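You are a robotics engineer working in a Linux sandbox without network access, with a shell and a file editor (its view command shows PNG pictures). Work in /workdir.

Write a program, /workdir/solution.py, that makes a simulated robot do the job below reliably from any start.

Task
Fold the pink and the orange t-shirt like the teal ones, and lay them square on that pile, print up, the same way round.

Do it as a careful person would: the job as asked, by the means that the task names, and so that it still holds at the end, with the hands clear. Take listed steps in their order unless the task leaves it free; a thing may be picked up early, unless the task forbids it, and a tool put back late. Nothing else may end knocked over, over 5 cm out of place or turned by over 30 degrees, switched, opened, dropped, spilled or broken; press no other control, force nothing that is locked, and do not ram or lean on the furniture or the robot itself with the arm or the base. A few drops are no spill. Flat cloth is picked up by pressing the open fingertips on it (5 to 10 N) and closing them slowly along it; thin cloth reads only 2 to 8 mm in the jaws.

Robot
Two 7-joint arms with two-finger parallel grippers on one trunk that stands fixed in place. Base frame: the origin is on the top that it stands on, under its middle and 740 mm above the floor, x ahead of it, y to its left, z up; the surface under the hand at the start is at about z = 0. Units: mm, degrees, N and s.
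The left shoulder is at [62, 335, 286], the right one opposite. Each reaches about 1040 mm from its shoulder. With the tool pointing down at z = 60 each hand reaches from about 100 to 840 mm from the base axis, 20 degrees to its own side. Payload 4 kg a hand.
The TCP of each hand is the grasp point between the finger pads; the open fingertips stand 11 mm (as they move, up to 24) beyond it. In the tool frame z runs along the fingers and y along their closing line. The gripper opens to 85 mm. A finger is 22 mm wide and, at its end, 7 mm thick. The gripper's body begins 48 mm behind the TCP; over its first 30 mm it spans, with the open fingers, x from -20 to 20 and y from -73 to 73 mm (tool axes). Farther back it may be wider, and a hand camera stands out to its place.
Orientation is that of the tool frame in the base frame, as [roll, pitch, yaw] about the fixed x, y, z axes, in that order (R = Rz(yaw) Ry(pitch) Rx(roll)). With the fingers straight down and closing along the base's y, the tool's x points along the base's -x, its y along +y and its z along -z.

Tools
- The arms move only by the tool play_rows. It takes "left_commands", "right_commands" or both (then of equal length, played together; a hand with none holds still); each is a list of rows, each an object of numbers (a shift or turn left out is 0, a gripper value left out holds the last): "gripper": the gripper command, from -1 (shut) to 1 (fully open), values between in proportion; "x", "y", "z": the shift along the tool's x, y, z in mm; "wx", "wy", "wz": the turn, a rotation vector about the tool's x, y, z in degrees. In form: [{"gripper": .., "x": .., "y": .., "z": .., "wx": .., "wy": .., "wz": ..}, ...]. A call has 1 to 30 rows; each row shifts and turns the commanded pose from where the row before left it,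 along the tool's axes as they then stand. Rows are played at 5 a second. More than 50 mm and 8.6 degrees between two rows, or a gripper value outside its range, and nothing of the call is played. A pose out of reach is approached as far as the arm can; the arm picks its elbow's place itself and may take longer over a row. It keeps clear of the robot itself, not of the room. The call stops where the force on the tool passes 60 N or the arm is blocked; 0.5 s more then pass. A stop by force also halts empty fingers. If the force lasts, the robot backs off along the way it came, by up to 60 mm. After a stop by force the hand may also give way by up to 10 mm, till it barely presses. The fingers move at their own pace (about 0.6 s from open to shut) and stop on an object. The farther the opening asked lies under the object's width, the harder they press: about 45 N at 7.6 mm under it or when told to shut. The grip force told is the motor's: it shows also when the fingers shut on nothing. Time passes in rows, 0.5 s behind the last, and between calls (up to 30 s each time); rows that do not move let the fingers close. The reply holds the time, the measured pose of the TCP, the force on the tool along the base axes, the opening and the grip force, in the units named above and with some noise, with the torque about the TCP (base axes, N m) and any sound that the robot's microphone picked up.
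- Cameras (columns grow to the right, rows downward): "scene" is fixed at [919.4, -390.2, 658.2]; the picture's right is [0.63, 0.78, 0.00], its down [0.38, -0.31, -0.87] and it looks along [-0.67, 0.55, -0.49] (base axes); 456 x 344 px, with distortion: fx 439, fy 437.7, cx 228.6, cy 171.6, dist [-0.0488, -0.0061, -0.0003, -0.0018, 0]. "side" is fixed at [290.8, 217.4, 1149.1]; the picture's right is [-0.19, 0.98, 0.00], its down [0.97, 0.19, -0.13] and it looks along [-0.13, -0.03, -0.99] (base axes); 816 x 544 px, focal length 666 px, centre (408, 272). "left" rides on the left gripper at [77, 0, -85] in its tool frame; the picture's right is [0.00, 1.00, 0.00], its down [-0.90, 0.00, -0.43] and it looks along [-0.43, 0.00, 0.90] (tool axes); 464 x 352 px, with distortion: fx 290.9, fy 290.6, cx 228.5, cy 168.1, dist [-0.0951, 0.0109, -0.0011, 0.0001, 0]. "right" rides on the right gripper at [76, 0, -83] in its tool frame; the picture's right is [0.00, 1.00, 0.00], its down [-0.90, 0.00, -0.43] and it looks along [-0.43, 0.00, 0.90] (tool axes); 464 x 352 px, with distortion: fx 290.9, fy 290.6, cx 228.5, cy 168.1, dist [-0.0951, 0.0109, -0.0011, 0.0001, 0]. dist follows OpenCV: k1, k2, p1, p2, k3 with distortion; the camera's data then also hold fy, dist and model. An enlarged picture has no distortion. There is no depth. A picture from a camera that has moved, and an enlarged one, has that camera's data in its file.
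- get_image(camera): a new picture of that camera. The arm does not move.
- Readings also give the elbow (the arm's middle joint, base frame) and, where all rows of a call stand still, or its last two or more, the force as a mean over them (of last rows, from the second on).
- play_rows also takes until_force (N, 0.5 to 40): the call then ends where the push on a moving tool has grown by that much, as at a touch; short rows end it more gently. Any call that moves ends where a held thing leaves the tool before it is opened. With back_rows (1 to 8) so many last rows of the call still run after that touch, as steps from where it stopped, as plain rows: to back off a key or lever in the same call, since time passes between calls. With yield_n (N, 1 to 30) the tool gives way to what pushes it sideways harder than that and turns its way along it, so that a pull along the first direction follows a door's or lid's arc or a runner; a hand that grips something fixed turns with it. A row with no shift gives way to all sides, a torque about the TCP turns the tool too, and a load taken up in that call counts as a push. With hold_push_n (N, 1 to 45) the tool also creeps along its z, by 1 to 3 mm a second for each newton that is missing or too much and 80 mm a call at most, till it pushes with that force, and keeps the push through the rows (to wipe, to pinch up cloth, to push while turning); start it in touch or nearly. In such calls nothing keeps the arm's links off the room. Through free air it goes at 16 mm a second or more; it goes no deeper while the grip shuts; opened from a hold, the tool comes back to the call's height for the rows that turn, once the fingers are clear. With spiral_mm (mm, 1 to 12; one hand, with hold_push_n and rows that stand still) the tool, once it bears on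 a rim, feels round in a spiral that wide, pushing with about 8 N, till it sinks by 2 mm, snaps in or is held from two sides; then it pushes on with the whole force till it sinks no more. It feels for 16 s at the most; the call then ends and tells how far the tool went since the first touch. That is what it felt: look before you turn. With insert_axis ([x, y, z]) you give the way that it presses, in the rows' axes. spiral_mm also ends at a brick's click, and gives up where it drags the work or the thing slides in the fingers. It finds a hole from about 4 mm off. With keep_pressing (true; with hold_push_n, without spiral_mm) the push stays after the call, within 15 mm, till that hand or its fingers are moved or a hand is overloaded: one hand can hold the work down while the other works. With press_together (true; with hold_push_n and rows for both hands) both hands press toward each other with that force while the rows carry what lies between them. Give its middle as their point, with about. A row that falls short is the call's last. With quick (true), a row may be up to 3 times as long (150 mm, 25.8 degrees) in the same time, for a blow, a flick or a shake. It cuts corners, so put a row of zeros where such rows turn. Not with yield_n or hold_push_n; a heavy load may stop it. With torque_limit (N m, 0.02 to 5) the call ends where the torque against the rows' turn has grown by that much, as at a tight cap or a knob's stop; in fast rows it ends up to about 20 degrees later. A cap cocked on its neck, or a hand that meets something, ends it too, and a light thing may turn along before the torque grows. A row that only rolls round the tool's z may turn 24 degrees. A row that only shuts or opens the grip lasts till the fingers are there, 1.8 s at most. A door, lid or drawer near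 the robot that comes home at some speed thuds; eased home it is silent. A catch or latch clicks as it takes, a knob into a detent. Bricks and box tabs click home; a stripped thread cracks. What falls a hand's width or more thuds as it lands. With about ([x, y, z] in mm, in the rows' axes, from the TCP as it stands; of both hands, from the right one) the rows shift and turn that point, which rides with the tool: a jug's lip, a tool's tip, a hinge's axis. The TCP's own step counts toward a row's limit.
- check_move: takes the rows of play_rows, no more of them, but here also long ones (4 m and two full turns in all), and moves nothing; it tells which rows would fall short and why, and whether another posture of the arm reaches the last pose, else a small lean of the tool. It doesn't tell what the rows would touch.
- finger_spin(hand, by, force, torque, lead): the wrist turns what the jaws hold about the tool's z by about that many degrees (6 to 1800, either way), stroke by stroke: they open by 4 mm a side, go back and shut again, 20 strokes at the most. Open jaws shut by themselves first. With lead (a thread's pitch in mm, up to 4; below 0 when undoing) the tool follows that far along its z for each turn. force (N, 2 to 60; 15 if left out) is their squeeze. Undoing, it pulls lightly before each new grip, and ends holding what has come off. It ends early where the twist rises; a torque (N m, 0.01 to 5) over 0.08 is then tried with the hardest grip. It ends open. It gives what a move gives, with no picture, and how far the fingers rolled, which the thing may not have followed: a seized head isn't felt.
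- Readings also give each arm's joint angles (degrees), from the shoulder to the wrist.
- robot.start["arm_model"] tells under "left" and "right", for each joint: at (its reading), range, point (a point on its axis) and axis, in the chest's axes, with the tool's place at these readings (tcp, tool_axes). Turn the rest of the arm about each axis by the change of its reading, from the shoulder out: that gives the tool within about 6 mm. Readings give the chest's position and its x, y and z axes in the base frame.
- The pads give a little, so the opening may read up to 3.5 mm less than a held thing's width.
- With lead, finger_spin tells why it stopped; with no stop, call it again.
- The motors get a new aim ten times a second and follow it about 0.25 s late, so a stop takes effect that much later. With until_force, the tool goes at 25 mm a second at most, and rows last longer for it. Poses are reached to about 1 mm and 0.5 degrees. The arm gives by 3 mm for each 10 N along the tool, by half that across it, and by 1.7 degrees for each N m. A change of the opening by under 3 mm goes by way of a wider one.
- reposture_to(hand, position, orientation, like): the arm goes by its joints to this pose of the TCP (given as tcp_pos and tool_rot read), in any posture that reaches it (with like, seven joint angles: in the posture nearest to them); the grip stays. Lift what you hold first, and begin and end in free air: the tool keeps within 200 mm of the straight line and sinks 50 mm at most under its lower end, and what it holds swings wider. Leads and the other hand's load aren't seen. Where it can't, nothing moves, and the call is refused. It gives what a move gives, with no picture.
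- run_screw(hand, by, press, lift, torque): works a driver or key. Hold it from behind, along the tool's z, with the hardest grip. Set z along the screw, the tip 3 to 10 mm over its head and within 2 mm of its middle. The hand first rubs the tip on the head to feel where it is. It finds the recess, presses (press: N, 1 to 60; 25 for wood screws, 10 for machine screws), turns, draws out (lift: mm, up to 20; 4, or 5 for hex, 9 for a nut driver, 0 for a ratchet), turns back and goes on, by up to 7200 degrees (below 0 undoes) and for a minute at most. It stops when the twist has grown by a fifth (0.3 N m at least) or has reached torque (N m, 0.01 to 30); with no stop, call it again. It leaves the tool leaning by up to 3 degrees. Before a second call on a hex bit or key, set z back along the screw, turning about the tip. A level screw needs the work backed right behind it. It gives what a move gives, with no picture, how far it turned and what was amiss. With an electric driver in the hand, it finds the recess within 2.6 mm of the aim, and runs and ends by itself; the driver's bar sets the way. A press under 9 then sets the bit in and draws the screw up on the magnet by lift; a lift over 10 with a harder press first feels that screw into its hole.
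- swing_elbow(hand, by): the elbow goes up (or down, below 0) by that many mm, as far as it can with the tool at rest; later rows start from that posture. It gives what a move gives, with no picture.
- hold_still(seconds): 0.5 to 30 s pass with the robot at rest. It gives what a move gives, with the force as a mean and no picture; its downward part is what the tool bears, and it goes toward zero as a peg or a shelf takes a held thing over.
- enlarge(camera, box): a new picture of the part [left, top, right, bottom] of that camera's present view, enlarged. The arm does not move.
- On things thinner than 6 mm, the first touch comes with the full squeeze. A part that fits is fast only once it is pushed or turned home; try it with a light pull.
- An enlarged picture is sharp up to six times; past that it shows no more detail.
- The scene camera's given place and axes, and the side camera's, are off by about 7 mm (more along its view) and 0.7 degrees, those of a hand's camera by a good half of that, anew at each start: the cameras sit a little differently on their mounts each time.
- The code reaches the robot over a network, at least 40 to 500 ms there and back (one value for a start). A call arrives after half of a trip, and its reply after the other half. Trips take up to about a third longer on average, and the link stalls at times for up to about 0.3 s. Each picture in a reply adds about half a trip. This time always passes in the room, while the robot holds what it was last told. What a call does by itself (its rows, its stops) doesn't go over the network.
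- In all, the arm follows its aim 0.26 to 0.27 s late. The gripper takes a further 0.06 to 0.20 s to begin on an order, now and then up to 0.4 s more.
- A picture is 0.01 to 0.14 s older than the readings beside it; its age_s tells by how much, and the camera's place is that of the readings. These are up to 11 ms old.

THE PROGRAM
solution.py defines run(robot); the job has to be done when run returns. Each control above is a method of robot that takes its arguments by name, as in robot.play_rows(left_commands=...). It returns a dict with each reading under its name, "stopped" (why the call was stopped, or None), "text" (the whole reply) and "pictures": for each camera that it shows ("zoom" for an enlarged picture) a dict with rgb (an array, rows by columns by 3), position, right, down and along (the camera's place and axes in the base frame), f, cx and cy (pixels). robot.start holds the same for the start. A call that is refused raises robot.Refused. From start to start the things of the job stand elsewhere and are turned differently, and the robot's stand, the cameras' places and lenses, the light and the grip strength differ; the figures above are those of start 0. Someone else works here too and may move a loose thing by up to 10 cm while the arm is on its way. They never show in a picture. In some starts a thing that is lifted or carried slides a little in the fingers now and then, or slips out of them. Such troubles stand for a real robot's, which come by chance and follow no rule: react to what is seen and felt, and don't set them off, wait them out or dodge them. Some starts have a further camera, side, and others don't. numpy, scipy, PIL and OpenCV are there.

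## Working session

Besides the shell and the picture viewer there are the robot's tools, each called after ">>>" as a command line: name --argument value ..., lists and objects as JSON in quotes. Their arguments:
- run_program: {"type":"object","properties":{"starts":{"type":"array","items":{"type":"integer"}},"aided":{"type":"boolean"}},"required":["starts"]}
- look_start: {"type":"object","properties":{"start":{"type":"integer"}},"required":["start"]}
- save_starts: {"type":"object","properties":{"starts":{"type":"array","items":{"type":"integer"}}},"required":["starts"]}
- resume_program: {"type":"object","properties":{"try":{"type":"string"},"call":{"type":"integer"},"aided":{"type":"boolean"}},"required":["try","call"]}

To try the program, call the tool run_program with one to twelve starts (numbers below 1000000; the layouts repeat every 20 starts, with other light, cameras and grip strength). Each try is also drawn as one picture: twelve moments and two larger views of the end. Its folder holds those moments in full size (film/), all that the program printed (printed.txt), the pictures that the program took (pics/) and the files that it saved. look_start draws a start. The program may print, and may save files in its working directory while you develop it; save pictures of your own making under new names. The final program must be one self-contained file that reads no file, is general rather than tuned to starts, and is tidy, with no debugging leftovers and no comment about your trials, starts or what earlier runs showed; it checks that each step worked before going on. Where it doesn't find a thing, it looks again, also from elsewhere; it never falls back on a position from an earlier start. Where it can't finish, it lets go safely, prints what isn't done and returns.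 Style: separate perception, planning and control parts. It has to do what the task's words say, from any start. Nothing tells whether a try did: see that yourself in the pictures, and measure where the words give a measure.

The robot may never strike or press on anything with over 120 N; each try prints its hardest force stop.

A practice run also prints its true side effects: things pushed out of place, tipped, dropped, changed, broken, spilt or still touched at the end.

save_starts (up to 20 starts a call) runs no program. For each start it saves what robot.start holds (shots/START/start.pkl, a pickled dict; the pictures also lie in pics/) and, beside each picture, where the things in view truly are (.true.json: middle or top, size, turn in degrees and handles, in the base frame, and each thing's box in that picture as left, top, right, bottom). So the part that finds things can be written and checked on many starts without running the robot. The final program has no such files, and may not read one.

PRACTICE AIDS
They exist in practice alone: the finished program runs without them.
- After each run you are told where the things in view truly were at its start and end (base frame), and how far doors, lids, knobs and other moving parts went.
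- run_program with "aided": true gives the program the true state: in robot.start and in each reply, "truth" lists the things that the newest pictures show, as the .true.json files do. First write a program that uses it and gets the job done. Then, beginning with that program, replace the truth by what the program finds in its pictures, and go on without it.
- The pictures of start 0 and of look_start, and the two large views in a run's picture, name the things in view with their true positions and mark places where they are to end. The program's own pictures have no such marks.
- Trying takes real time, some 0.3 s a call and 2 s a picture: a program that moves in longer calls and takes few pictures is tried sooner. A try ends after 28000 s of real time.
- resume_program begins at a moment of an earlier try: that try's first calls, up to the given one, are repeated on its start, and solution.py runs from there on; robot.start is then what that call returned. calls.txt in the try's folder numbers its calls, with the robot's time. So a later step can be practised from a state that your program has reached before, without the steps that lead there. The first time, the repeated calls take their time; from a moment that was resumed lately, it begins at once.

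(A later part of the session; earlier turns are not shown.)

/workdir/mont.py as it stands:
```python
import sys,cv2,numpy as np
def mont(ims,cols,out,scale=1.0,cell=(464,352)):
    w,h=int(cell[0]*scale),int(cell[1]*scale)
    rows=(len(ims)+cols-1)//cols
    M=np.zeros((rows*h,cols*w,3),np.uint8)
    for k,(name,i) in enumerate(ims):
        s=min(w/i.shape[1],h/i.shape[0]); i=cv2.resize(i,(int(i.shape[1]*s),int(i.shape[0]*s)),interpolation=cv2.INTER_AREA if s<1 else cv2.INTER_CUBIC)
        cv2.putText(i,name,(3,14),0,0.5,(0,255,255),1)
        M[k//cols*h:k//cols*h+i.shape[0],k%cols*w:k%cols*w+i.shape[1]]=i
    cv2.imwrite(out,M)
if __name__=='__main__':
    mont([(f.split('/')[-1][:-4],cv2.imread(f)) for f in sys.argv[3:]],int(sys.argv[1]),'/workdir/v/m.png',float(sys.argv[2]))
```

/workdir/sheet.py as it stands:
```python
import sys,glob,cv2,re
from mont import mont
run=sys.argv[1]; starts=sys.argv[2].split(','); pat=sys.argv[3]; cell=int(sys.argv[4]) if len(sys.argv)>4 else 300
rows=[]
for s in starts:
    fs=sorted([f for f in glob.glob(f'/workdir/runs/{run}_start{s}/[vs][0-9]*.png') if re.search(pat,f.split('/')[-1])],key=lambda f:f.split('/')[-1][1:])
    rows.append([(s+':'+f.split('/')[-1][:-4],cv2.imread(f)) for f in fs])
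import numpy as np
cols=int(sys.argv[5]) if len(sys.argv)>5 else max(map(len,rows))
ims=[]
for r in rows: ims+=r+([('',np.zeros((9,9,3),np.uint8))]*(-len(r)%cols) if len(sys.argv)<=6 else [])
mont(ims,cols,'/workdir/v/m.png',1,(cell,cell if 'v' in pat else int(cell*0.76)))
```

```bash
cd /workdir; cat > summ.sh <<'E'
r=$1; shift
for s in "$@"; do echo "== $s"; grep -vE "^      |camera|spread flat|folded in|seen .* \[.*L3[0-9][0-9] " runs/${r}_start$s/log.txt | sed -E 's/^[0-9]+s\/[0-9]+ //; s/ up=True//; s/ ledge [0-9]+//; s/seen (pink|orange) \[[^]]*\]//; s/pinched/P/; s/Done: the .*degrees./DONE/; s/  +/ /g' | cut -c1-110 | tr '\n' ';' | cut -c1-1500; echo; done
E
bash summ.sh 020 60 61 62 63 64 65 66 67 68 69 71 72
```

```text
== 60
VAR 60 {'TRACE': True} 03:54:16;pile [ 11.5 545.1] 1.2 219x179/183 h30;P l2.5(38) r3.3(38);held 2.5 2.2; -0.3 L443 W319/321;P l2.8(44) r3.1(44); 1.4 L444 W243/247;P r3.7(44) l1.6(44); 1.9 L441 W184/185;P l6.8(46) r3.2(46); -2.3 L215 W180/183; pack [295.4 -3.2] 0.9 220x181/185 E211 L440;pile [ 11.7 546.2] 1.8 219x179/184 h31;P l2.2(52) r6.3(52);held 2.2 6.1;result [ 17. 543.5] 0.0 208x156/165 h69;DONE;P l3.9(38) r3.4(38);held 3.9 3.4; -0.4 L444 W328/329;P l2.8(44) r1.8(44); -0.0 L443 W247/248;P r5.6(44) l2.9(44); -0.9 L440 W173/174;P l7.0(46) r7.0(46); -2.5 L210 W173/179; pack [300.3 -3.5] -1.3 221x172/179 E205 L440;pile [ 17.9 541.6] 1.5 207x156/165 h69;P l2.9(52) r7.1(52);held 2.2 4.0;result [ 46.5 552.5] 0.0 237x153/165 h104 up=False;Not done squarely: the orange shirt lies on the pile, 237 x 153 mm (the teal one: 219 x 179), 36 mm off its mi;

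== 61
VAR 61 {} 03:55:02;pile [ 13.1 543.1] 2.0 220x180/183 h37;P l3.5(38) r2.5(38);held 3.5 2.5; -1.3 L444 W324/326;P l4.8(44) r4.2(44); -0.0 L440 W241/244;P r3.5(44) l2.3(44); 0.3 L436 W175/178;P l6.3(46) r6.6(46); 2.1 L216 W192/193; pack [295.9 -1.8] 1.8 223x191/194 E216 L436;pile [ 13.8 543.3] 1.8 219x178/183 h38;P l6.1(60) r6.1(52);held 3.7 4.0;result [ 20.5 540. ] 0.0 217x162/168 h76;DONE;P l2.3(38) r2.8(38);held 2.3 2.8; 1.0 L438 W318/320;P l5.2(44) r2.3(44); 1.5 L438 W241/242;P r3.8(44) l5.6(44); 1.1 L434 W175/177; WARN doubt [487. 73.3] 1.1170632022835605;The orange shirt: it doesn't lie where it did.; 0.5 L429 W173/175;P l6.2(46) r6.1(46); 7.0 L225 W180/186;P l8.2(46) r7.9(46); 14.2 L157 W177/186;P l8.0(46) r8.4(46); 12.8 L145 W180/186;

== 62
VAR 62 {} 03:54:38;pile [ 12.8 545.4] 1.8 219x179/184 h37;P l3.0(38) r2.7(38);held 3.0 2.7; -1.1 L439 W322/324;P l3.5(44) r4.2(44); -0.1 L438 W241/243;P r3.5(44) l2.9(44); -0.2 L439 W170/173;P l3.5(46) r2.6(46); -2.7 L217 W206/206; pack [296.1 4.2] -1.2 230x201/207 E219 L438;pile [ 13.3 545.6] 2.5 219x180/183 h38;P l4.2(64) r5.1(52);held 3.6 5.1;result [ 26. 540.] 0.0 212x176/182 h80;DONE;P l2.6(38) r3.3(38);held 2.6 3.3; -0.7 L438 W322/323;P l4.2(44) r2.4(44); -0.3 L436 W241/242;P r4.1(44) l3.9(44); -1.5 L434 W172/175; WARN doubt [487.1 50.7] -1.2319414775300324;The orange shirt: it doesn't lie where it did.; -0.9 L431 W171/173;P l3.8(46) r4.3(46); -0.1 L214 W186/191; pack [296.3 -4. ] -1.8 219x183/191 E212 L434;pile [ 25.1 539.2] -1.1 210x177/184 h79;P l2.3(54) r3.7(52);held 2.3 3.7;result [ 45.8 538.7] -166.7 225x156/176 h115;Not done squarely: the orange shirt lies on the pile, 225 x 156 mm (the teal one: 219 x 179), 34 mm off its mi;

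== 63
VAR 63 {'PICK_THICK': 6} 03:54:37;pile [ 11.5 543.7] 1.2 219x179/183 h34;P l3.2(38) r3.2(38);held 3.2 3.2; -1.4 L447 W325/327;P l5.4(44) r2.3(44); -0.8 L444 W245/246;P r5.2(44) l4.7(44); -0.4 L445 W173/174;P l3.5(46) r5.7(46); -1.6 L217 W188/189; pack [298.5 -1. ] 0.0 223x185/190 E216 L445;pile [ 11.7 544.5] 1.8 219x179/183 h34;P l2.2(52) r5.9(52);held 2.2 5.7;result [ 19.7 533.5] 4.6 223x153/160 h80;DONE;P l2.7(38) r3.1(38);held 2.7 3.1; -0.7 L444 W328/329;P l4.5(44) r2.9(44); 1.1 L443 W242/246;P r3.3(44) l2.2(44); 0.8 L438 W176/177;P l3.9(46) r5.7(46); 1.8 L211 W182/184;P l6.2(46) r6.7(46); -10.3 L141 W185/191;P l6.8(46) r7.3(46); -38.4 L179 W183/203;P l6.8(46) r7.4(46); -55.9 L197 W149/175;

== 64
VAR 64 {'HALF_TRIM': -6} 03:54:16;pile [ 10.3 544.5] 0.6 220x180/186 h33;P l2.6(38) r2.3(38); MISS right 8 [ 420. -148. 454.] [7.9, 15.8, -28.6, 64.3, 7.7, 102.1, 56.0];held 2.6 2.3; 0.6 L441 W321/324;P l5.6(44) r4.0(44); 1.8 L441 W244/247;P r5.7(44) l2.8(44); 3.1 L440 W183/184;P l5.9(46) r6.9(46); 3.5 L220 W181/183; pack [290. -0.5] 1.7 230x182/187 E220 L440;pile [ 10. 545.4] 1.2 220x180/184 h33;P l2.5(64) r5.8(52);held 2.5 5.6; MISS right 11 [103. 531. 71.] [77.6, 72.4, 2.3, 38.6, -48.3, 44.2, 32.8]; MISS right 9 [131. 534. 174.] [75.9, 68.4, 5.0, 31.1, -43.7, 54.6, 24.1];result [ 60.5 534. ] -171.7 231x143/169 h83;Not done squarely: the pink shirt lies on the pile, 231 x 143 mm (the teal one: 220 x 180), 51 mm off its midd;The orange shirt: its hem corners can't be made out.;The orange shirt: its hem corners can't be made out.;The orange shirt: its hem corners can't be made out.;The orange shirt: its hem corners can't be made out.;

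== 65
VAR 65 {'HALF_TRIM': -6, 'PICK_BITE': 34} 03:54:38;pile [ 11.2 547.7] 1.8 220x181/185 h30;P l3.3(38) r2.3(38);held 3.3 2.3; 1.4 L439 W314/317;P l3.1(44) r2.3(44); 1.8 L437 W242/247;P r3.8(44) l2.1(44); 1.3 L433 W175/183;P l6.0(46) r6.4(46); 3.0 L220 W174/178; pack [285.8 11. ] 1.0 226x180/183 E219 L433;pile [ 11.2 547.6] 1.8 220x181/185 h30;P l4.2(75) r6.1(52);held 4.2 3.8;result [ 18.5 547.4] -1.0 210x165/166 h66;DONE;P l3.3(38) r2.7(38);held 3.3 2.2; -1.6 L438 W323/324;P l3.1(44) r2.3(44); -0.1 L438 W245/248;P r6.0(44) l2.6(44); 0.0 L437 W174/177; WARN doubt [487. 52.8] -0.22831369613050778;The orange shirt: it doesn't lie where it did.; 0.1 L429 W172/175;P l6.2(46) r5.6(46); -1.3 L215 W191/200; pack [285.5 -5. ] 0.0 223x191/200 E214 L437;pile [ 20.6 547.8] -0.8 212x164/166 h66;P l2.6(61) r6.7(52);held 2.6 3.9;result [ 24.1 543.2] 6.3 213x170/173 h94 up=False;Not done squarely: the orange shirt lies on the pile, 213 x 170 mm (the teal one: 220 x 181), 14 mm off its mi;

== 66
VAR 66 {'HALF_TRIM': 14} 03:55:02;pile [ 12.6 546.5] 1.2 217x178/182 h31;P l1.7(38) r2.8(38);held 1.7 2.8; -3.2 L438 W317/320;P l2.5(44) r1.7(44); -3.5 L431 W243/244;P r6.1(44) l5.1(44); -4.9 L434 W172/175;P l3.7(49) r3.3(46); -5.7 L215 W184/186; pack [298.4 0. ] -5.4 223x184/190 E213 L435;pile [ 13. 547.] 1.2 218x178/181 h32;P l3.5(56) r6.8(52);held 3.5 6.4;result [ 13.3 544.4] -0.9 215x174/180 h65;DONE;P l4.0(38) r4.5(38);held 4.0 3.9; 0.7 L441 W326/326;P l2.9(44) r2.5(44); 1.3 L440 W243/247;P r6.3(44) l2.0(44); 0.9 L440 W172/175; WARN doubt [486.9 67.2] 1.0222262104533855;The orange shirt: it doesn't lie where it did.; 1.2 L429 W168/171;P l5.8(46) r3.0(46); 1.0 L209 W173/175;P l5.8(46) r8.4(46); -1.8 L131 W174/179;P l5.4(46) r6.7(46); -47.0 L179 W164/190;

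== 67
VAR 67 {'HALF_TRIM': 14, 'TRIM_TURN': 4} 03:55:03;pile [ 12.2 545. ] 1.8 220x179/184 h33;P l2.4(38) r2.7(38);held 2.4 2.7; -2.4 L440 W323/327;P l2.8(44) r5.2(44); -2.0 L440 W246/249;P r6.3(44) l2.5(44); -2.0 L439 W175/177;P l6.6(52) r6.0(48); -2.4 L214 W178/179; pack [305.1 -13.4] -1.9 223x177/180 E215 L439;pile [ 12.7 544.8] 1.8 219x178/182 h34;P l4.3(55) r7.1(52);held 3.5 4.3; MISS right 11 [ 470. -330. 260.] [37.8, 21.6, 52.0, 95.4, -17.6, 71.6, 18.1];result [ 16. 540.5] 3.0 216x161/164 h72;DONE;P l3.3(38) r2.5(38);held 3.3 2.5; 0.8 L442 W326/327;P l6.0(44) r2.4(44); 2.8 L443 W240/246;P r3.1(44) l3.7(44); 3.0 L442 W171/176;P l6.2(46) r6.6(46); 0.4 L209 W180/185; pack [304.9 -3.4] 2.4 213x180/186 E209 L442; WARN reposture_to reposture_to was refused: it found no way there; nothing moved;pile [ 15.4 540.7] 3.0 214x162/165 h71;P l7.3(52) r6.3(52);held 6.7 3.5;result [ 4.6 546.5] 1.8 205x159/162 h99 up=False;Not done squarely: the orange shirt lies on the pile, 205 x 159 mm (the teal one: 220 x 179), 8 mm off its mid;

== 68
VAR 68 {'PEEK': False, 'SLACK': 28} 03:54:15;pile [ 12.7 545.1] 1.8 219x178/182 h40;P l2.2(38) r3.0(38);held 2.2 3.0; -2.0 L440 W318/320;P l5.0(44) r4.0(44); -1.2 L436 W245/248;P r3.4(44) l2.6(44); -1.3 L433 W179/181;P l6.2(52) r5.5(46); -1.7 L219 W184/186; pack [290.3 2.2] -3.0 227x184/187 E216 L433;pile [ 13.2 544.9] 1.8 218x178/182 h41;P l3.1(63) r6.4(52);held 2.8 5.9;result [ 54.5 538.5] 0.0 237x147/159 h90;Not done squarely: the pink shirt lies on the pile, 237 x 147 mm (the teal one: 219 x 178), 42 mm off its midd;P l2.8(38) r2.4(38);held 2.8 2.4; -0.1 L444 W327/328;P l3.0(44) r2.1(44); 0.3 L438 W244/246;P r5.2(44) l3.9(44); -1.0 L436 W170/174; WARN doubt [496.1 61.1] -0.762737942697966;The orange shirt: it doesn't lie where it did.; -0.9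 L430 W169/170;P l4.0(46) r5.3(46); 5.1 L226 W199/204; pack [291. 7.] 0.0 232x197/204 E219 L436;pile [ 68.4 536.3] 1.5 255x145/159 h91;P l4.3(66) r4.7(52);held 3.9 4.4;result [ 43. 541.] 0.0 214x145/156 h123 up=False;Not done squarely: the orange shirt lies on the pile, 214 x 145 mm (the teal one: 219 x 178), 17 mm off its mi;

== 69
VAR 69 {'PEEK': False, 'SLACK': 28, 'TRIM_TURN': 4} 03:55:06;pile [ 12.8 545.5] 1.8 219x180/185 h37;P l2.8(38) r3.1(38);held 2.8 3.1; -0.8 L437 W318/320;P l2.7(44) r3.8(44); 1.1 L439 W242/245;P r5.4(44) l2.0(44); 1.8 L435 W184/185;P l5.5(46) r5.2(46); 3.2 L220 W190/192; pack [290.8 6.8] 0.7 227x189/194 E219 L435;pile [ 13.7 545.5] 1.8 219x180/184 h38;P l4.0(67) r5.7(52);held 3.4 3.5;result [ 23.7 539.3] 1.0 205x155/161 h82;DONE;P l2.7(38) r3.0(38);held 2.7 2.9; 0.9 L441 W325/326;P l4.0(44) r2.4(44); 1.7 L441 W244/246;P r2.6(44) l2.3(44); 1.9 L436 W170/172; WARN doubt [481.9 68.8] 1.5681164848586824;The orange shirt: it doesn't lie where it did.; 1.7 L431 W169/170;P l5.8(46) r4.2(46); 1.4 L213 W177/178;P l4.3(46) r7.9(46); 7.8 L138 W174/179;P l5.6(46) r6.6(46); -38.1 L183 W165/190;

== 71
VAR 71 {'PEEK': False, 'STRETCH': 9} 03:54:16;pile [ 12.5 544.5] 1.2 219x179/182 h31;P l2.9(38) r2.4(38);held 2.9 2.4; -0.5 L435 W319/320;P l2.9(44) r3.8(44); 0.3 L434 W237/239;P r3.9(44) l1.8(44); 0.7 L432 W177/179;P l5.3(46) r4.8(46); -0.1 L213 W188/191; pack [295. -12.5] 0.0 220x186/191 E207 L432;pile [ 13. 544.6] 1.2 218x178/182 h31;P l3.7(52) r4.5(52);held 3.7 4.5;result [ 23. 539.5] 0.0 212x164/169 h73;DONE;P l2.8(38) r2.4(38);held 2.8 2.4; -0.9 L435 W319/320;P l4.8(44) r2.9(44); -0.1 L433 W242/243;P r4.1(44) l2.7(44); -0.7 L429 W175/177; WARN doubt [482. 52.8] -0.19261299345903926;The orange shirt: it doesn't lie where it did.; -0.6 L427 W175/176;P l4.5(46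) r4.2(46); MISS left 9 [470. 330. 260.] [-14.7, 18.1, -20.6, 94.1, 6.7, 69.1, -7.2]; 15.0 L233 W199/200;P l7.4(46) r6.6(46); 47.6 L195 W168/192; pack [230.5 8.3] 181.6 136x199/208 E126 L430;pile [ 21.2 537.2] -2.6 205x165/173 h74; WARN play_rows stopped in row 16 (right hand): the force on the tool passed its limit at 64 N (the readings a; MISS left 45 [295. 7. 106.] [14.5, 27.0, -34.3, 120.0, 2.5, 35.3, -9.8]; MISS right 120 [176. 19. 108.] [85.8, 23.9, 3.5, 129.7, 49.5, 43.0, -159.6];The orange shirt: stopped in row 16 (right hand): the force on the tool passed its limit at 64 N (the readings; 47.3 L193 W165/187; pack [231.7 6.4] 181.8 134x196/206 E125 L430;pile [ 21.5 538.5] 0.0 209x164/169 h74; WARN play_rows stopped in row 16 (left hand): the force on the tool passed its limit at 65 N (the readings ar; MISS left

== 72
VAR 72 {'PEEK': False, 'STRETCH': 9, 'TRACE': True} 03:54:40;pile [ 12. 494.9] 1.2 220x181/185 h37;P l2.0(38) r3.5(38);held 2.0 3.5; -0.6 L438 W322/324;P l2.6(44) r1.9(44); -0.4 L437 W248/251;P r5.6(44) l3.0(44); -2.0 L438 W170/173;P l6.3(46) r6.5(46); -1.1 L215 W172/175; pack [287.5 -9. ] 0.0 225x177/182 E210 L437;pile [ 11.6 495.1] 2.0 221x180/183 h38;P l2.5(52) r7.7(52);held 2.5 3.9;result [ 20.9 494.1] -4.3 193x149/154 h91;DONE;P l2.3(38) r4.1(38);held 2.3 4.1; 0.4 L438 W322/324;P l5.2(44) r2.2(44); 0.7 L435 W242/243;P r3.1(44) l2.3(44); 0.9 L432 W170/174;P l6.1(46) r3.2(46); 4.2 L220 W183/186;P l7.2(46) r8.0(46); 46.8 L190 W164/195;P l5.8(46) r6.5(46); 15.2 L140 W177/186;P l3.0(46) r6.3(46); 12.0 L141 W181/188;
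```

```bash
cd /workdir && python3 sheet.py 020 60,61,62,63,64,65 'v.*(pack|peek|result)' 290 7
```

```text
(no output)
```

View /workdir/v/m.png

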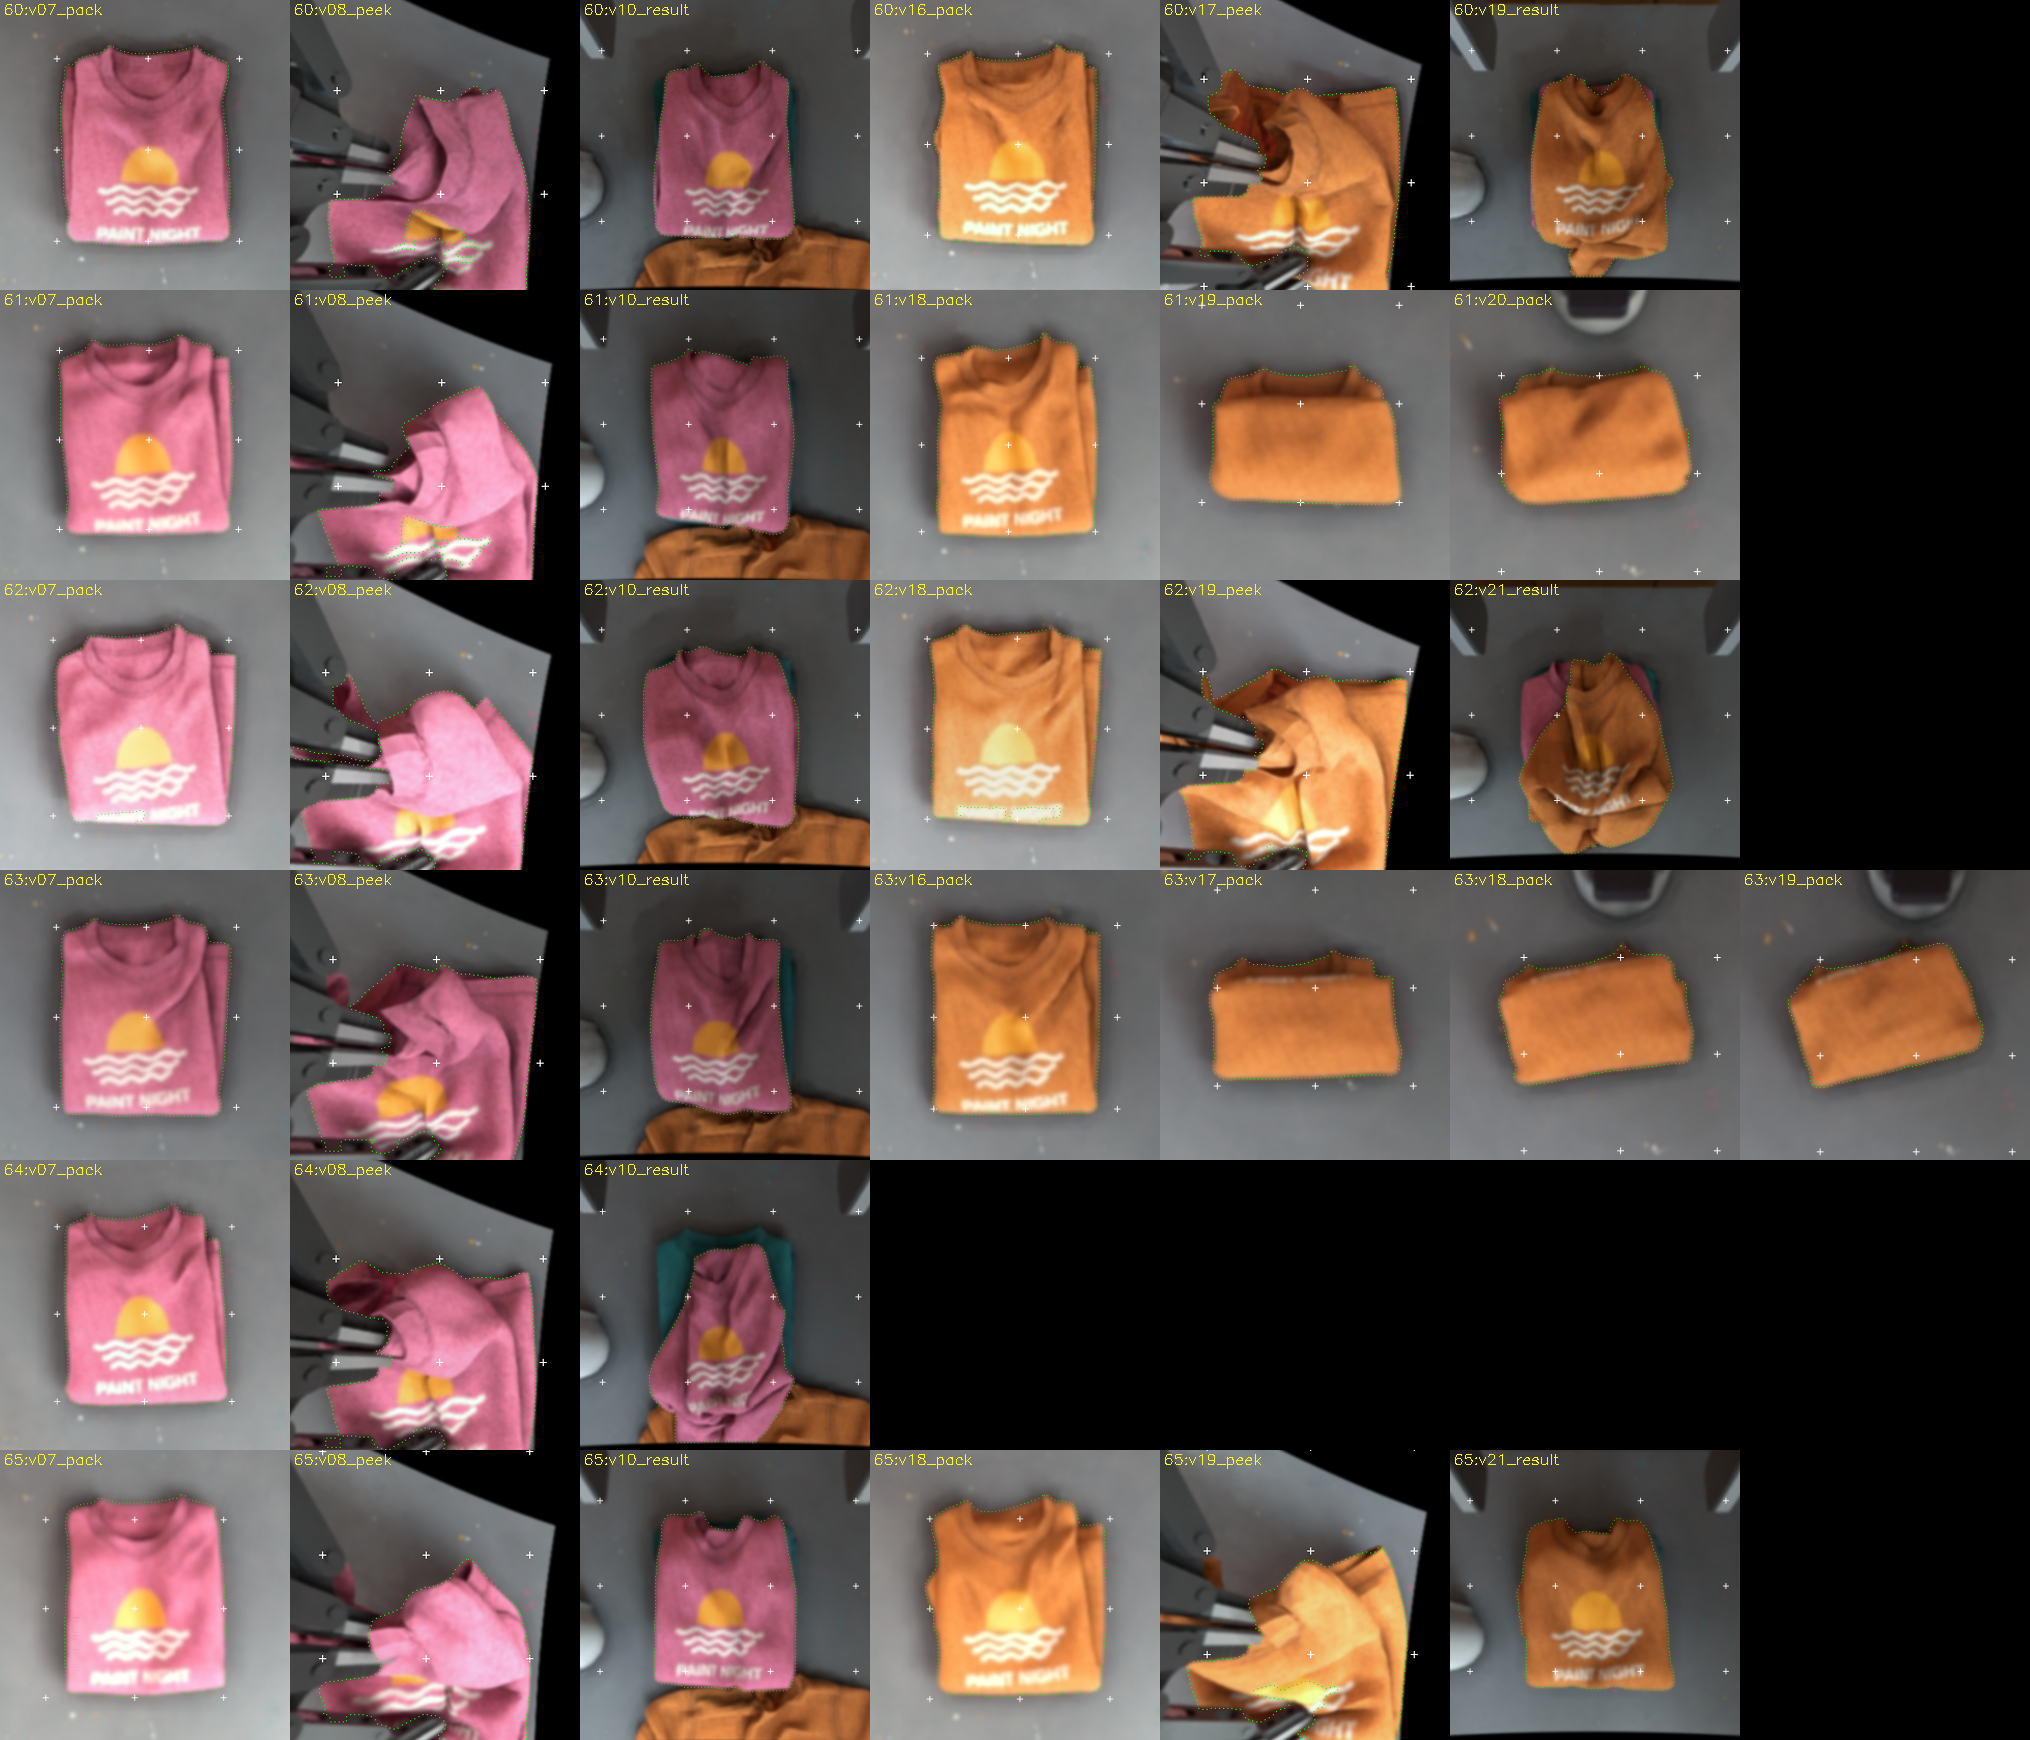

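```bash
cd /workdir && wc -l main.py && sed -n 1,420p main.py
```

```text
833 main.py
"""Fold the pink and the orange t-shirt like the teal ones and lay them on that pile.

Each shirt is lifted by its hem corners and drawn over the table's front edge, so that it lies flat with
its print down. Its sides are folded in, its collar half is folded over its hem half, and both hands
carry it to the pile. Lengths are in mm and angles in degrees, in the robot's base frame.
"""
import cv2
import numpy as np
from scipy.spatial.transform import Rotation

SHIRTS = ("pink", "orange")
HANDS = ("left", "right")
SIDE = {"left": 1, "right": -1}
SHOULDER = {"left": np.array([60.0, 330.0, 286.0]), "right": np.array([60.0, -330.0, 286.0])}
UP = np.array([0.0, 0.0, 1.0])
TIP = 24.0                              # from the TCP to the shut fingertips
CAMERA = np.array([77.0, 0.0, -85.0])   # a hand's camera in its tool frame
BENCH = np.array([270.0, 0.0])          # the free table between the arms, where the shirts are folded
LOOKOUTS = ((300.0, 560.0), (270.0, -180.0), (270.0, 200.0), (270.0, -450.0))
EMPTY = 1.4                             # jaws that read less hold no cloth
TRIES = 4
HALF_TRIM = 4
FOLD_LOOP = 9
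PICK_THICK = 4
PICK_BITE = 28
SLACK = 45
PEEK = True
TRIM_TURN = 0
STRETCH = 3
COMB = 25


class Trouble(Exception):
    """A step went wrong; the message says how."""


# ------------------------------------------------------------------ geometry
def unit(deg):
    return np.array([np.cos(np.radians(deg)), np.sin(np.radians(deg))])


def heading(v):
    return float(np.degrees(np.arctan2(v[1], v[0])))


def wrap(deg):
    return (deg + 180.0) % 360.0 - 180.0


def at(xy, z):
    return np.array([xy[0], xy[1], z], float)


def distance(a, b):
    return float(np.linalg.norm(np.subtract(a, b)))


def middle_of(outline):
    return (outline.min(0) + outline.max(0)) / 2


def leant(rot, lean, toward):
    """The orientation `rot`, leant so that the fingers point toward that heading."""
    axis = np.cross(-UP, at(unit(toward), 0))
    return Rotation.from_rotvec(axis * np.radians(lean)).as_matrix() @ rot


def tool(yaw, lean=0.0, toward=0.0):
    """Fingers down and the camera on the side `yaw`, then leant."""
    x = at(unit(yaw), 0)
    return leant(np.stack([x, np.cross(-UP, x), -UP], 1), lean, toward)


def blend(a, b, t):
    return a @ Rotation.from_rotvec(t * Rotation.from_matrix(a.T @ b).as_rotvec()).as_matrix()


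class Pose:
    """Place and orientation of a TCP, with the jaws' opening if that is to change."""

    def __init__(self, pos, rot, width=None):
        self.pos, self.rot, self.width = np.asarray(pos, float), rot, width

    @staticmethod
    def by_tip(tip, rot, width=None):
        return Pose(np.asarray(tip, float) - TIP * rot[:, 2], rot, width)

    @property
    def tip(self):
        return self.pos + TIP * self.rot[:, 2]

    def moved(self, shift, width=None):
        return Pose(self.pos + shift, self.rot, width)


class Frame:
    """Plane axes on the table: u along `angle`, v to its left."""

    def __init__(self, origin, angle):
        self.origin, self.angle = np.asarray(origin, float), angle
        self.u, self.v = unit(angle), unit(angle + 90)

    def point(self, u, v):
        return self.origin + u * self.u + v * self.v

    def local(self, points):
        return (np.asarray(points) - self.origin) @ np.stack([self.u, self.v], 1)


# ---------------------------------------------------------------- perception
def project(pic, points):
    """Columns and rows at which a picture shows these points."""
    d = points - pic["position"]
    depth = np.maximum(d @ np.asarray(pic["along"]), 1e-3)
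    x, y = d @ np.asarray(pic["right"]) / depth, d @ np.asarray(pic["down"]) / depth
    hidden = x * x + y * y > 2.0
    x, y = np.where(hidden, 0, x), np.where(hidden, 0, y)
    r2 = x * x + y * y
    k1, k2, p1, p2, k3 = pic.get("dist", np.zeros(5))
    k = 1 + r2 * (k1 + r2 * (k2 + r2 * k3))
    col = pic["cx"] + pic["f"] * (x * k + 2 * p1 * x * y + p2 * (r2 + 2 * x * x))
    row = pic["cy"] + pic.get("fy", pic["f"]) * (y * k + p1 * (r2 + 2 * y * y) + 2 * p2 * x * y)
    return np.where(hidden, -1e4, col).astype(np.float32), np.where(hidden, -1e4, row).astype(np.float32)


class TopView:
    """A picture redrawn on the level plane `z`, one pixel to the millimetre, its colours balanced on the grey table."""
    CORNER = np.array([-200.0, -560.0])
    SHAPE = (740, 1480)
    # middle hue, hue range, the two channels whose difference shows the colour, the least difference
    COLOURS = {"pink": (330, 38, 0, 1, 20), "orange": (26, 16, 0, 2, 36), "teal": (180, 35, 1, 0, 18)}
    LEAST_AREA = 15000

    def __init__(self, pic, z):
        self.pic, self.eye, self.z = pic, pic["position"], z
        grid = np.dstack([*np.indices(self.SHAPE), np.full(self.SHAPE, z)]) + at(self.CORNER, 0)
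        smooth = cv2.GaussianBlur(cv2.remap(pic["rgb"], *project(pic, grid), cv2.INTER_LINEAR).astype(np.float32), (0, 0), 1.2)
        _, sat, val = cv2.split(cv2.cvtColor(smooth, cv2.COLOR_RGB2HSV))
        table = (sat < 0.2) & (val > 60) & (grid[..., 0] < 450)
        grey = np.median(smooth[table], 0) if table.any() else np.ones(3, np.float32)
        self.rgb = smooth * (grey.mean() / grey)
        self.hue, _, self.val = cv2.split(cv2.cvtColor(self.rgb, cv2.COLOR_RGB2HSV))

    def pixel(self, xy):
        return np.clip(np.round(np.asarray(xy) - self.CORNER).astype(int), 0, np.array(self.SHAPE) - 1)

    def patch(self, xy, half):
        return cv2.getRectSubPix(self.rgb, (2 * half + 1,) * 2, tuple(map(float, self.pixel(xy)[::-1])))

    def mask(self, colour):
        hue, spread, high, low, least = self.COLOURS[colour]
        strength = (self.rgb[..., high] - self.rgb[..., low]) * (abs(wrap(self.hue - hue)) < spread)
        nearby = cv2.dilate(strength, np.ones((7, 7), np.uint8))
        mask = ((strength > least) & (strength > 0.4 * nearby)).astype(np.uint8)
        mask = cv2.morphologyEx(mask, cv2.MORPH_CLOSE, np.ones((3, 3), np.uint8))
        return cv2.morphologyEx(mask, cv2.MORPH_OPEN, np.ones((5, 5), np.uint8))

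    def shows(self, colour, points):
        """For each of these points, whether it has the colour."""
        return self.mask(colour)[tuple(self.pixel(points).T)] > 0

    def outline(self, colour):
        """The outline of the largest patch of that colour, or None if no patch is large enough for a shirt."""
        contours = cv2.findContours(self.mask(colour), cv2.RETR_EXTERNAL, cv2.CHAIN_APPROX_NONE)[0]
        largest = max(contours, key=cv2.contourArea, default=None)
        if largest is None or cv2.contourArea(largest) < self.LEAST_AREA:
            return None
        return largest[:, 0, ::-1] + self.CORNER

    def table_edge(self):
        """The x at which, ahead of the camera, the table gives way to the darker floor."""
        row, col = self.pixel(self.eye[:2])
        ahead = self.val[row:, max(col - 350, 0):col + 350]
        fall = np.median((ahead[:-4] - ahead[4:]) * (ahead[4:] > 8), 1)
        return self.eye[0] + (fall.argmax() + 2) * self.eye[2] / (self.eye[2] - self.z)


def shift_between(first, second, xy, half, search):
    """How far what lies about `xy` appears moved in the second view; no shift if the views don't match."""
    score = cv2.matchTemplate(second.patch(xy, half + search), first.patch(xy, half), cv2.TM_CCOEFF_NORMED)
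    if score.max() < 0.6:
        return np.zeros(2)
    score = cv2.resize(score, None, fx=5, fy=5, interpolation=cv2.INTER_CUBIC)
    return (np.array(np.unravel_index(score.argmax(), score.shape)) - 2) / 5 - search


def height_at(first, second, xy):
    """The height of the surface about `xy`, from its parallax between two views from the same height."""
    base = (second.eye - first.eye)[:2]
    parallax = shift_between(first, second, xy, 55, 30) @ base / (base @ base)
    return first.eye[2] - (first.eye[2] - first.z) / (1 - parallax)


def right_angles(outline, arm=35):
    """Outward corners of about 90 degrees: (point, heading of the outward bisector, misfit)."""
    n = len(outline)
    spin = np.sign(cv2.contourArea(outline.astype(np.float32), True))
    a, b = np.roll(outline, arm, 0) - outline, np.roll(outline, -arm, 0) - outline
    angle = np.degrees(np.arctan2(spin * (b[:, 0] * a[:, 1] - b[:, 1] * a[:, 0]), (a * b).sum(1))) % 360
    found = []
    for i in np.argsort(angle):
        if angle[i] <= 120 and all(min((i - j) % n, (j - i) % n) > arm for j in found):
            found.append(i)
    return [(outline[i], heading(-unit(heading(a[i])) - unit(heading(b[i]))), abs(angle[i] - 92)) for i in found]


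def find_hem(outline):
    """The hem's two corners, each as (point, heading out of the hem), the one farther left first."""
    corners, fits = right_angles(outline), []
    for p, out_p, misfit_p in corners:
        for q, out_q, misfit_q in corners:
            frame = Frame((p + q) / 2, heading(p - q) - 90)
            span, depth = distance(p, q), frame.local(outline)[:, 0]
            skew = abs(wrap(out_p - 45 - frame.angle)) + abs(wrap(out_q + 45 - frame.angle))
            if 200 < span < 360 and depth.max() < 60 and depth.min() < -200 and skew < 70:
                cost = skew + 0.5 * (misfit_p + misfit_q) + depth.max() + 0.3 * abs(span - 320)
                fits.append((cost, [(p, out_p - 45), (q, out_q + 45)]))
    if not fits:
        raise Trouble("its hem corners can't be made out")
    return sorted(min(fits, key=lambda fit: fit[0])[1], key=lambda corner: -corner[0][1])


def outermost(points, axis, sign, across, band=4):
    """How far an outline reaches along one axis, up or down, where its other coordinate is `across`."""
    off = abs(points[:, 1 - axis] - across)
    return sign * (sign * points[off <= off.min() + band, axis]).max()


class Shape:
    """A spread shirt's outline in axes along its straight sides: u from the hem, v from the middle line.

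    The sides count as straight up to the share `straight` of the length.
    """

    def __init__(self, outline, straight=0.43):
        self.frame = Frame([0, 0], 0)
        for _ in range(3):
            self.points = self.frame.local(outline)
            near, far = np.percentile(self.points[:, 0], [8, 100])
            us = near + (far - near) * np.linspace(0.11, straight, 30)
            lefts, rights = np.array([(self.side(u, 1), self.side(u, -1)) for u in us]).T
            slope, offset = np.polyfit(us, (lefts + rights) / 2, 1)
            self.frame = Frame(self.frame.point(near, offset + slope * near), self.frame.angle + heading((1, slope)))
        self.points = self.frame.local(outline)
        self.length, self.width, self.widest = self.points[:, 0].max(), np.median(lefts - rights), max(lefts - rights)

    def side(self, u, sign):
        """The v of the left (1) or right (-1) edge at u."""
        return outermost(self.points, 1, sign, u)

    def far_end(self, v):
        return outermost(self.points, 0, 1, v)


class Pack:
    """The rectangle of a folded shirt; u runs from its collar to its fold, toward which the print lies."""

    def __init__(self, view, colour, outline):
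        angle = (cv2.minAreaRect(outline.astype(np.float32))[2] + 45) % 90 - 45
        axes = Frame([0, 0], angle)
        local = axes.local(outline)
        centre = axes.point(*middle_of(local))
        grid = np.mgrid[-0.4:0.4:41j, -0.35:0.35:31j].reshape(2, -1).T * np.ptp(local, axis=0)
        printed = grid[~view.shows(colour, centre + grid @ [axes.u, axes.v])]
        self.print_up = len(printed) > 0.02 * len(grid)
        if self.print_up:
            angle += 90 * round(heading(printed.mean(0)) / 90)
        self.frame = Frame(centre, angle)
        points = self.frame.local(outline)
        self.length, self.widest = np.ptp(points, axis=0)
        self.width = np.median([outermost(points, 1, 1, u) - outermost(points, 1, -1, u) for u in np.linspace(-0.35, 0.4) * self.length])
        self.collar_end, self.fold_end = (outermost(points, 0, sign, 0, 11) for sign in (-1, 1))


# ------------------------------------------------------------------ planning
class Pinch:
    """A pinch over a cloth's edge: one fingertip `bite` inside it, the other outside.

    The inner finger bears on cloth that is `thick`. Beyond `ledge`, the table's front edge, the outer
    finger dips to get under cloth that hangs over.
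    """

    def __init__(self, edge, outward, rot, bite, width, thick=2.0, ledge=np.inf):
        self.rot, self.width, self.thick, self.outward, self.ledge = rot, min(width, 80), thick, outward, ledge
        self.edge, self.out = np.asarray(edge), unit(outward)
        self.spot = self.edge - bite * self.out
        self.deepen(max(self.spot[0] - ledge + 8, 0))

    def deepen(self, more):
        self.spot, self.width = self.spot - more * self.out, min(self.width + more, 80)

    def pose(self, height, width=None):
        """The inner fingertip over its spot, `height` higher than where the fingers touch down."""
        width = self.width if width is None else width
        dip = np.clip(0.7 * ((self.spot + width * self.out)[0] - self.ledge - 3), 0, width / 2)
        rot = leant(self.rot, np.degrees(np.arcsin(dip / max(width, 1))), self.outward + 180)
        across = rot[:, 1] * np.sign(rot[:2, 1] @ self.out)
        # The fingers swing on links 57 mm long, so they reach less far when open.
        reach = (TIP - 57.0 + np.sqrt(57.0 ** 2 - (width / 2 - 5.5) ** 2)) * rot[:, 2]
        inner, outer = (min((reach + side * across * (width / 2 + back) + edge * rot[:, 0])[2]
                            for back in (0, 7) for edge in (-11, 11)) for side in (-1, 1))
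        z = self.thick - inner if dip else max(self.thick - inner, -outer)
        return Pose(at(self.spot - (reach - across * width / 2)[:2], z + height), rot, width)

    def finds_edge(self, view, colour):
        """Whether the view shows the cloth's edge where this pinch expects it."""
        steps = np.arange(12, 30, 3)[:, None] * self.out
        return view.shows(colour, self.edge - steps).mean() > 0.25 and view.shows(colour, self.edge + steps).mean() < 0.5


def rest_pose(hand):
    return Pose([470, 330 * SIDE[hand], 260], tool(0), 85)


def view_pose(xy, z=560.0, yaw=0.0, lean=20.0):
    """The hand's camera above `xy`, looking nearly straight down."""
    rot = tool(yaw, lean, yaw)
    return Pose(at(xy, z) - rot @ CAMERA, rot, 85)


def elbow_up(hand, pose):
    """Joint angles near those of the plain elbow-up posture for this pose."""
    way = heading(pose.pos - 310 * pose.rot[:, 2] - SHOULDER[hand])
    s = -SIDE[hand]
    return [s * way, 20, 0, 90, 0, 70, s * wrap(heading(pose.rot[:, 0]) - way)]


def arc(start, end, rise, steps):
    """Poses that carry the fingertips over a half ellipse."""
    poses = []
    for a in np.linspace(0, np.pi, steps + 1)[1:]:
        tip = start.tip + (1 - np.cos(a)) / 2 * (end.tip - start.tip) + UP * rise * np.sin(a)
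        poses.append(Pose.by_tip(tip, blend(start.rot, end.rot, a / np.pi)))
    return poses


def hem_pinches(hem):
    """A pinch across the hem at each of its corners; a hand far from its shoulder leans to reach."""
    pinches = {}
    for hand, (corner, out) in zip(HANDS, hem):
        axis = (out + 90) % 180 - 90
        lean = np.clip((distance(corner, SHOULDER[hand][:2]) - 660) / 6, 0, 38)
        yaw = 78 if lean else np.clip(axis + 90, 70, 100)
        pinches[hand] = Pinch(corner - 14 * SIDE[hand] * unit(axis + 90), yaw - 90 + out - axis, tool(yaw, lean, yaw), 24, 38)
    return pinches


def hang_paths(start, half=148):
    """Lift the hem until the shirt hangs free before the robot, its print toward it."""
    y = np.mean([pose.tip[1] for pose in start.values()])
    return {h: [start[h].moved(90 * UP),
                Pose.by_tip([380, 0.72 * y + s * (half - 8), 300], blend(start[h].rot, tool(90), 0.4)),
                Pose.by_tip([400, 0.4 * y + s * half, 430], blend(start[h].rot, tool(90), 0.7)),
                Pose.by_tip([420, s * half, 430], tool(90))] for h, s in SIDE.items()}


def lay_paths(ledge, half=148):
    """Let the shirt down before the table and draw it in over the edge, which smooths it."""
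    return {h: [Pose.by_tip([ledge + 58, s * half, 356], tool(90)),
                Pose.by_tip([ledge + 28, s * half, 176], tool(90)),
                Pose.by_tip([250, s * half, 40], tool(90 - 8 * s, 10, 180)),
                Pose.by_tip([84, s * half, 12], tool(90 - 15 * s, 25, s * 150))] for h, s in SIDE.items()}


def side_pinches(shape, own, other):
    """On the side of the hand `own`: that hand takes the sleeve, the other reaches across to the hem."""
    f, s = shape.frame, SIDE[own]
    return {hand: Pinch(f.point(u, shape.side(u, s)), f.angle + 90 * s, tool(f.angle, lean, f.angle + 180), 28, 44, thick)
            for hand, u, lean, thick in ((own, shape.length - 110, 0, 5), (other, 55, 10, 2))}


def side_path(shape, pinch, start, line, height):
    """Carry a pinched side over the fold line at v = `line`."""
    u, v = shape.frame.local(pinch.spot)
    s = np.sign(v)
    flap = max(s * (v - line) + FOLD_LOOP, 0)
    end = Pose.by_tip(at(shape.frame.point(u, v - 2 * s * flap), height), leant(pinch.rot, 22, pinch.outward))
    return arc(start, end, 0.75 * flap + 5, 9)


def shoulder_pinches(strip, ledge):
    f, pinches = strip.frame, {}
    for h, s in SIDE.items():
        v = strip.side(strip.length - 70, s) - s * 20
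        rot = leant(tool(f.angle + 90 * s, 6, f.angle + 180), 6, f.angle - 90 * s)
        pinches[h] = Pinch(f.point(strip.far_end(v), v), f.angle, rot, 28, 46, 5, ledge)
    return pinches


def halving_paths(strip, pinches):
    """Draw the strip out to where the arms have room, then carry its shoulders over onto its hem."""
    f, paths = strip.frame, {}
    pull = max(190 - f.origin[0], 0)
    for h, s in SIDE.items():
        u, v = f.local(pinches[h].spot)
        end_u = pull + strip.length - u + HALF_TRIM
        start = Pose.by_tip(at(f.point(u + pull, v), 35), pinches[h].rot)
        end = Pose.by_tip(at(f.point(end_u, v), 22), leant(tool(f.angle + 84 * s, 5, f.angle), 5, f.angle - 90 * s))
        paths[h] = [start] + arc(start, end, 0.4 * (u + pull - end_u), 16)
    return paths


def carry_rots(angle, lean=0.0, reach_round=0.0):
    """Orientations of the left hand at a pack's collar and of the right, which leans far over, at its fold."""
    return {"left": tool(angle + 83, 10 + lean, angle),
            "right": leant(tool(angle + 90, 37, angle + 90), 10 + lean + reach_round, angle + 180)}


def pack_pinches(pack, strip_length):
    """A pinch in the middle of each end; that at the open end goes deep enough for both collar and hem."""
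    f, rots = pack.frame, carry_rots(pack.frame.angle)
    collar, fold = pack.collar_end, pack.fold_end
    uneven = np.clip(2 * (fold - collar) - (strip_length - 16), 4, 32)
    return {"left": Pinch(f.point(collar, 0), f.angle + 180, rots["left"], PICK_BITE + uneven, PICK_BITE + 20 + uneven, PICK_THICK),
            "right": Pinch(f.point(fold, 0), f.angle, rots["right"], 32, 52, 8)}


def carry_paths(stations, lean=6.0):
    """Both hands' paths through stations of (middle between the hands, heading, their distance, height)."""
    paths = {h: [] for h in HANDS}
```

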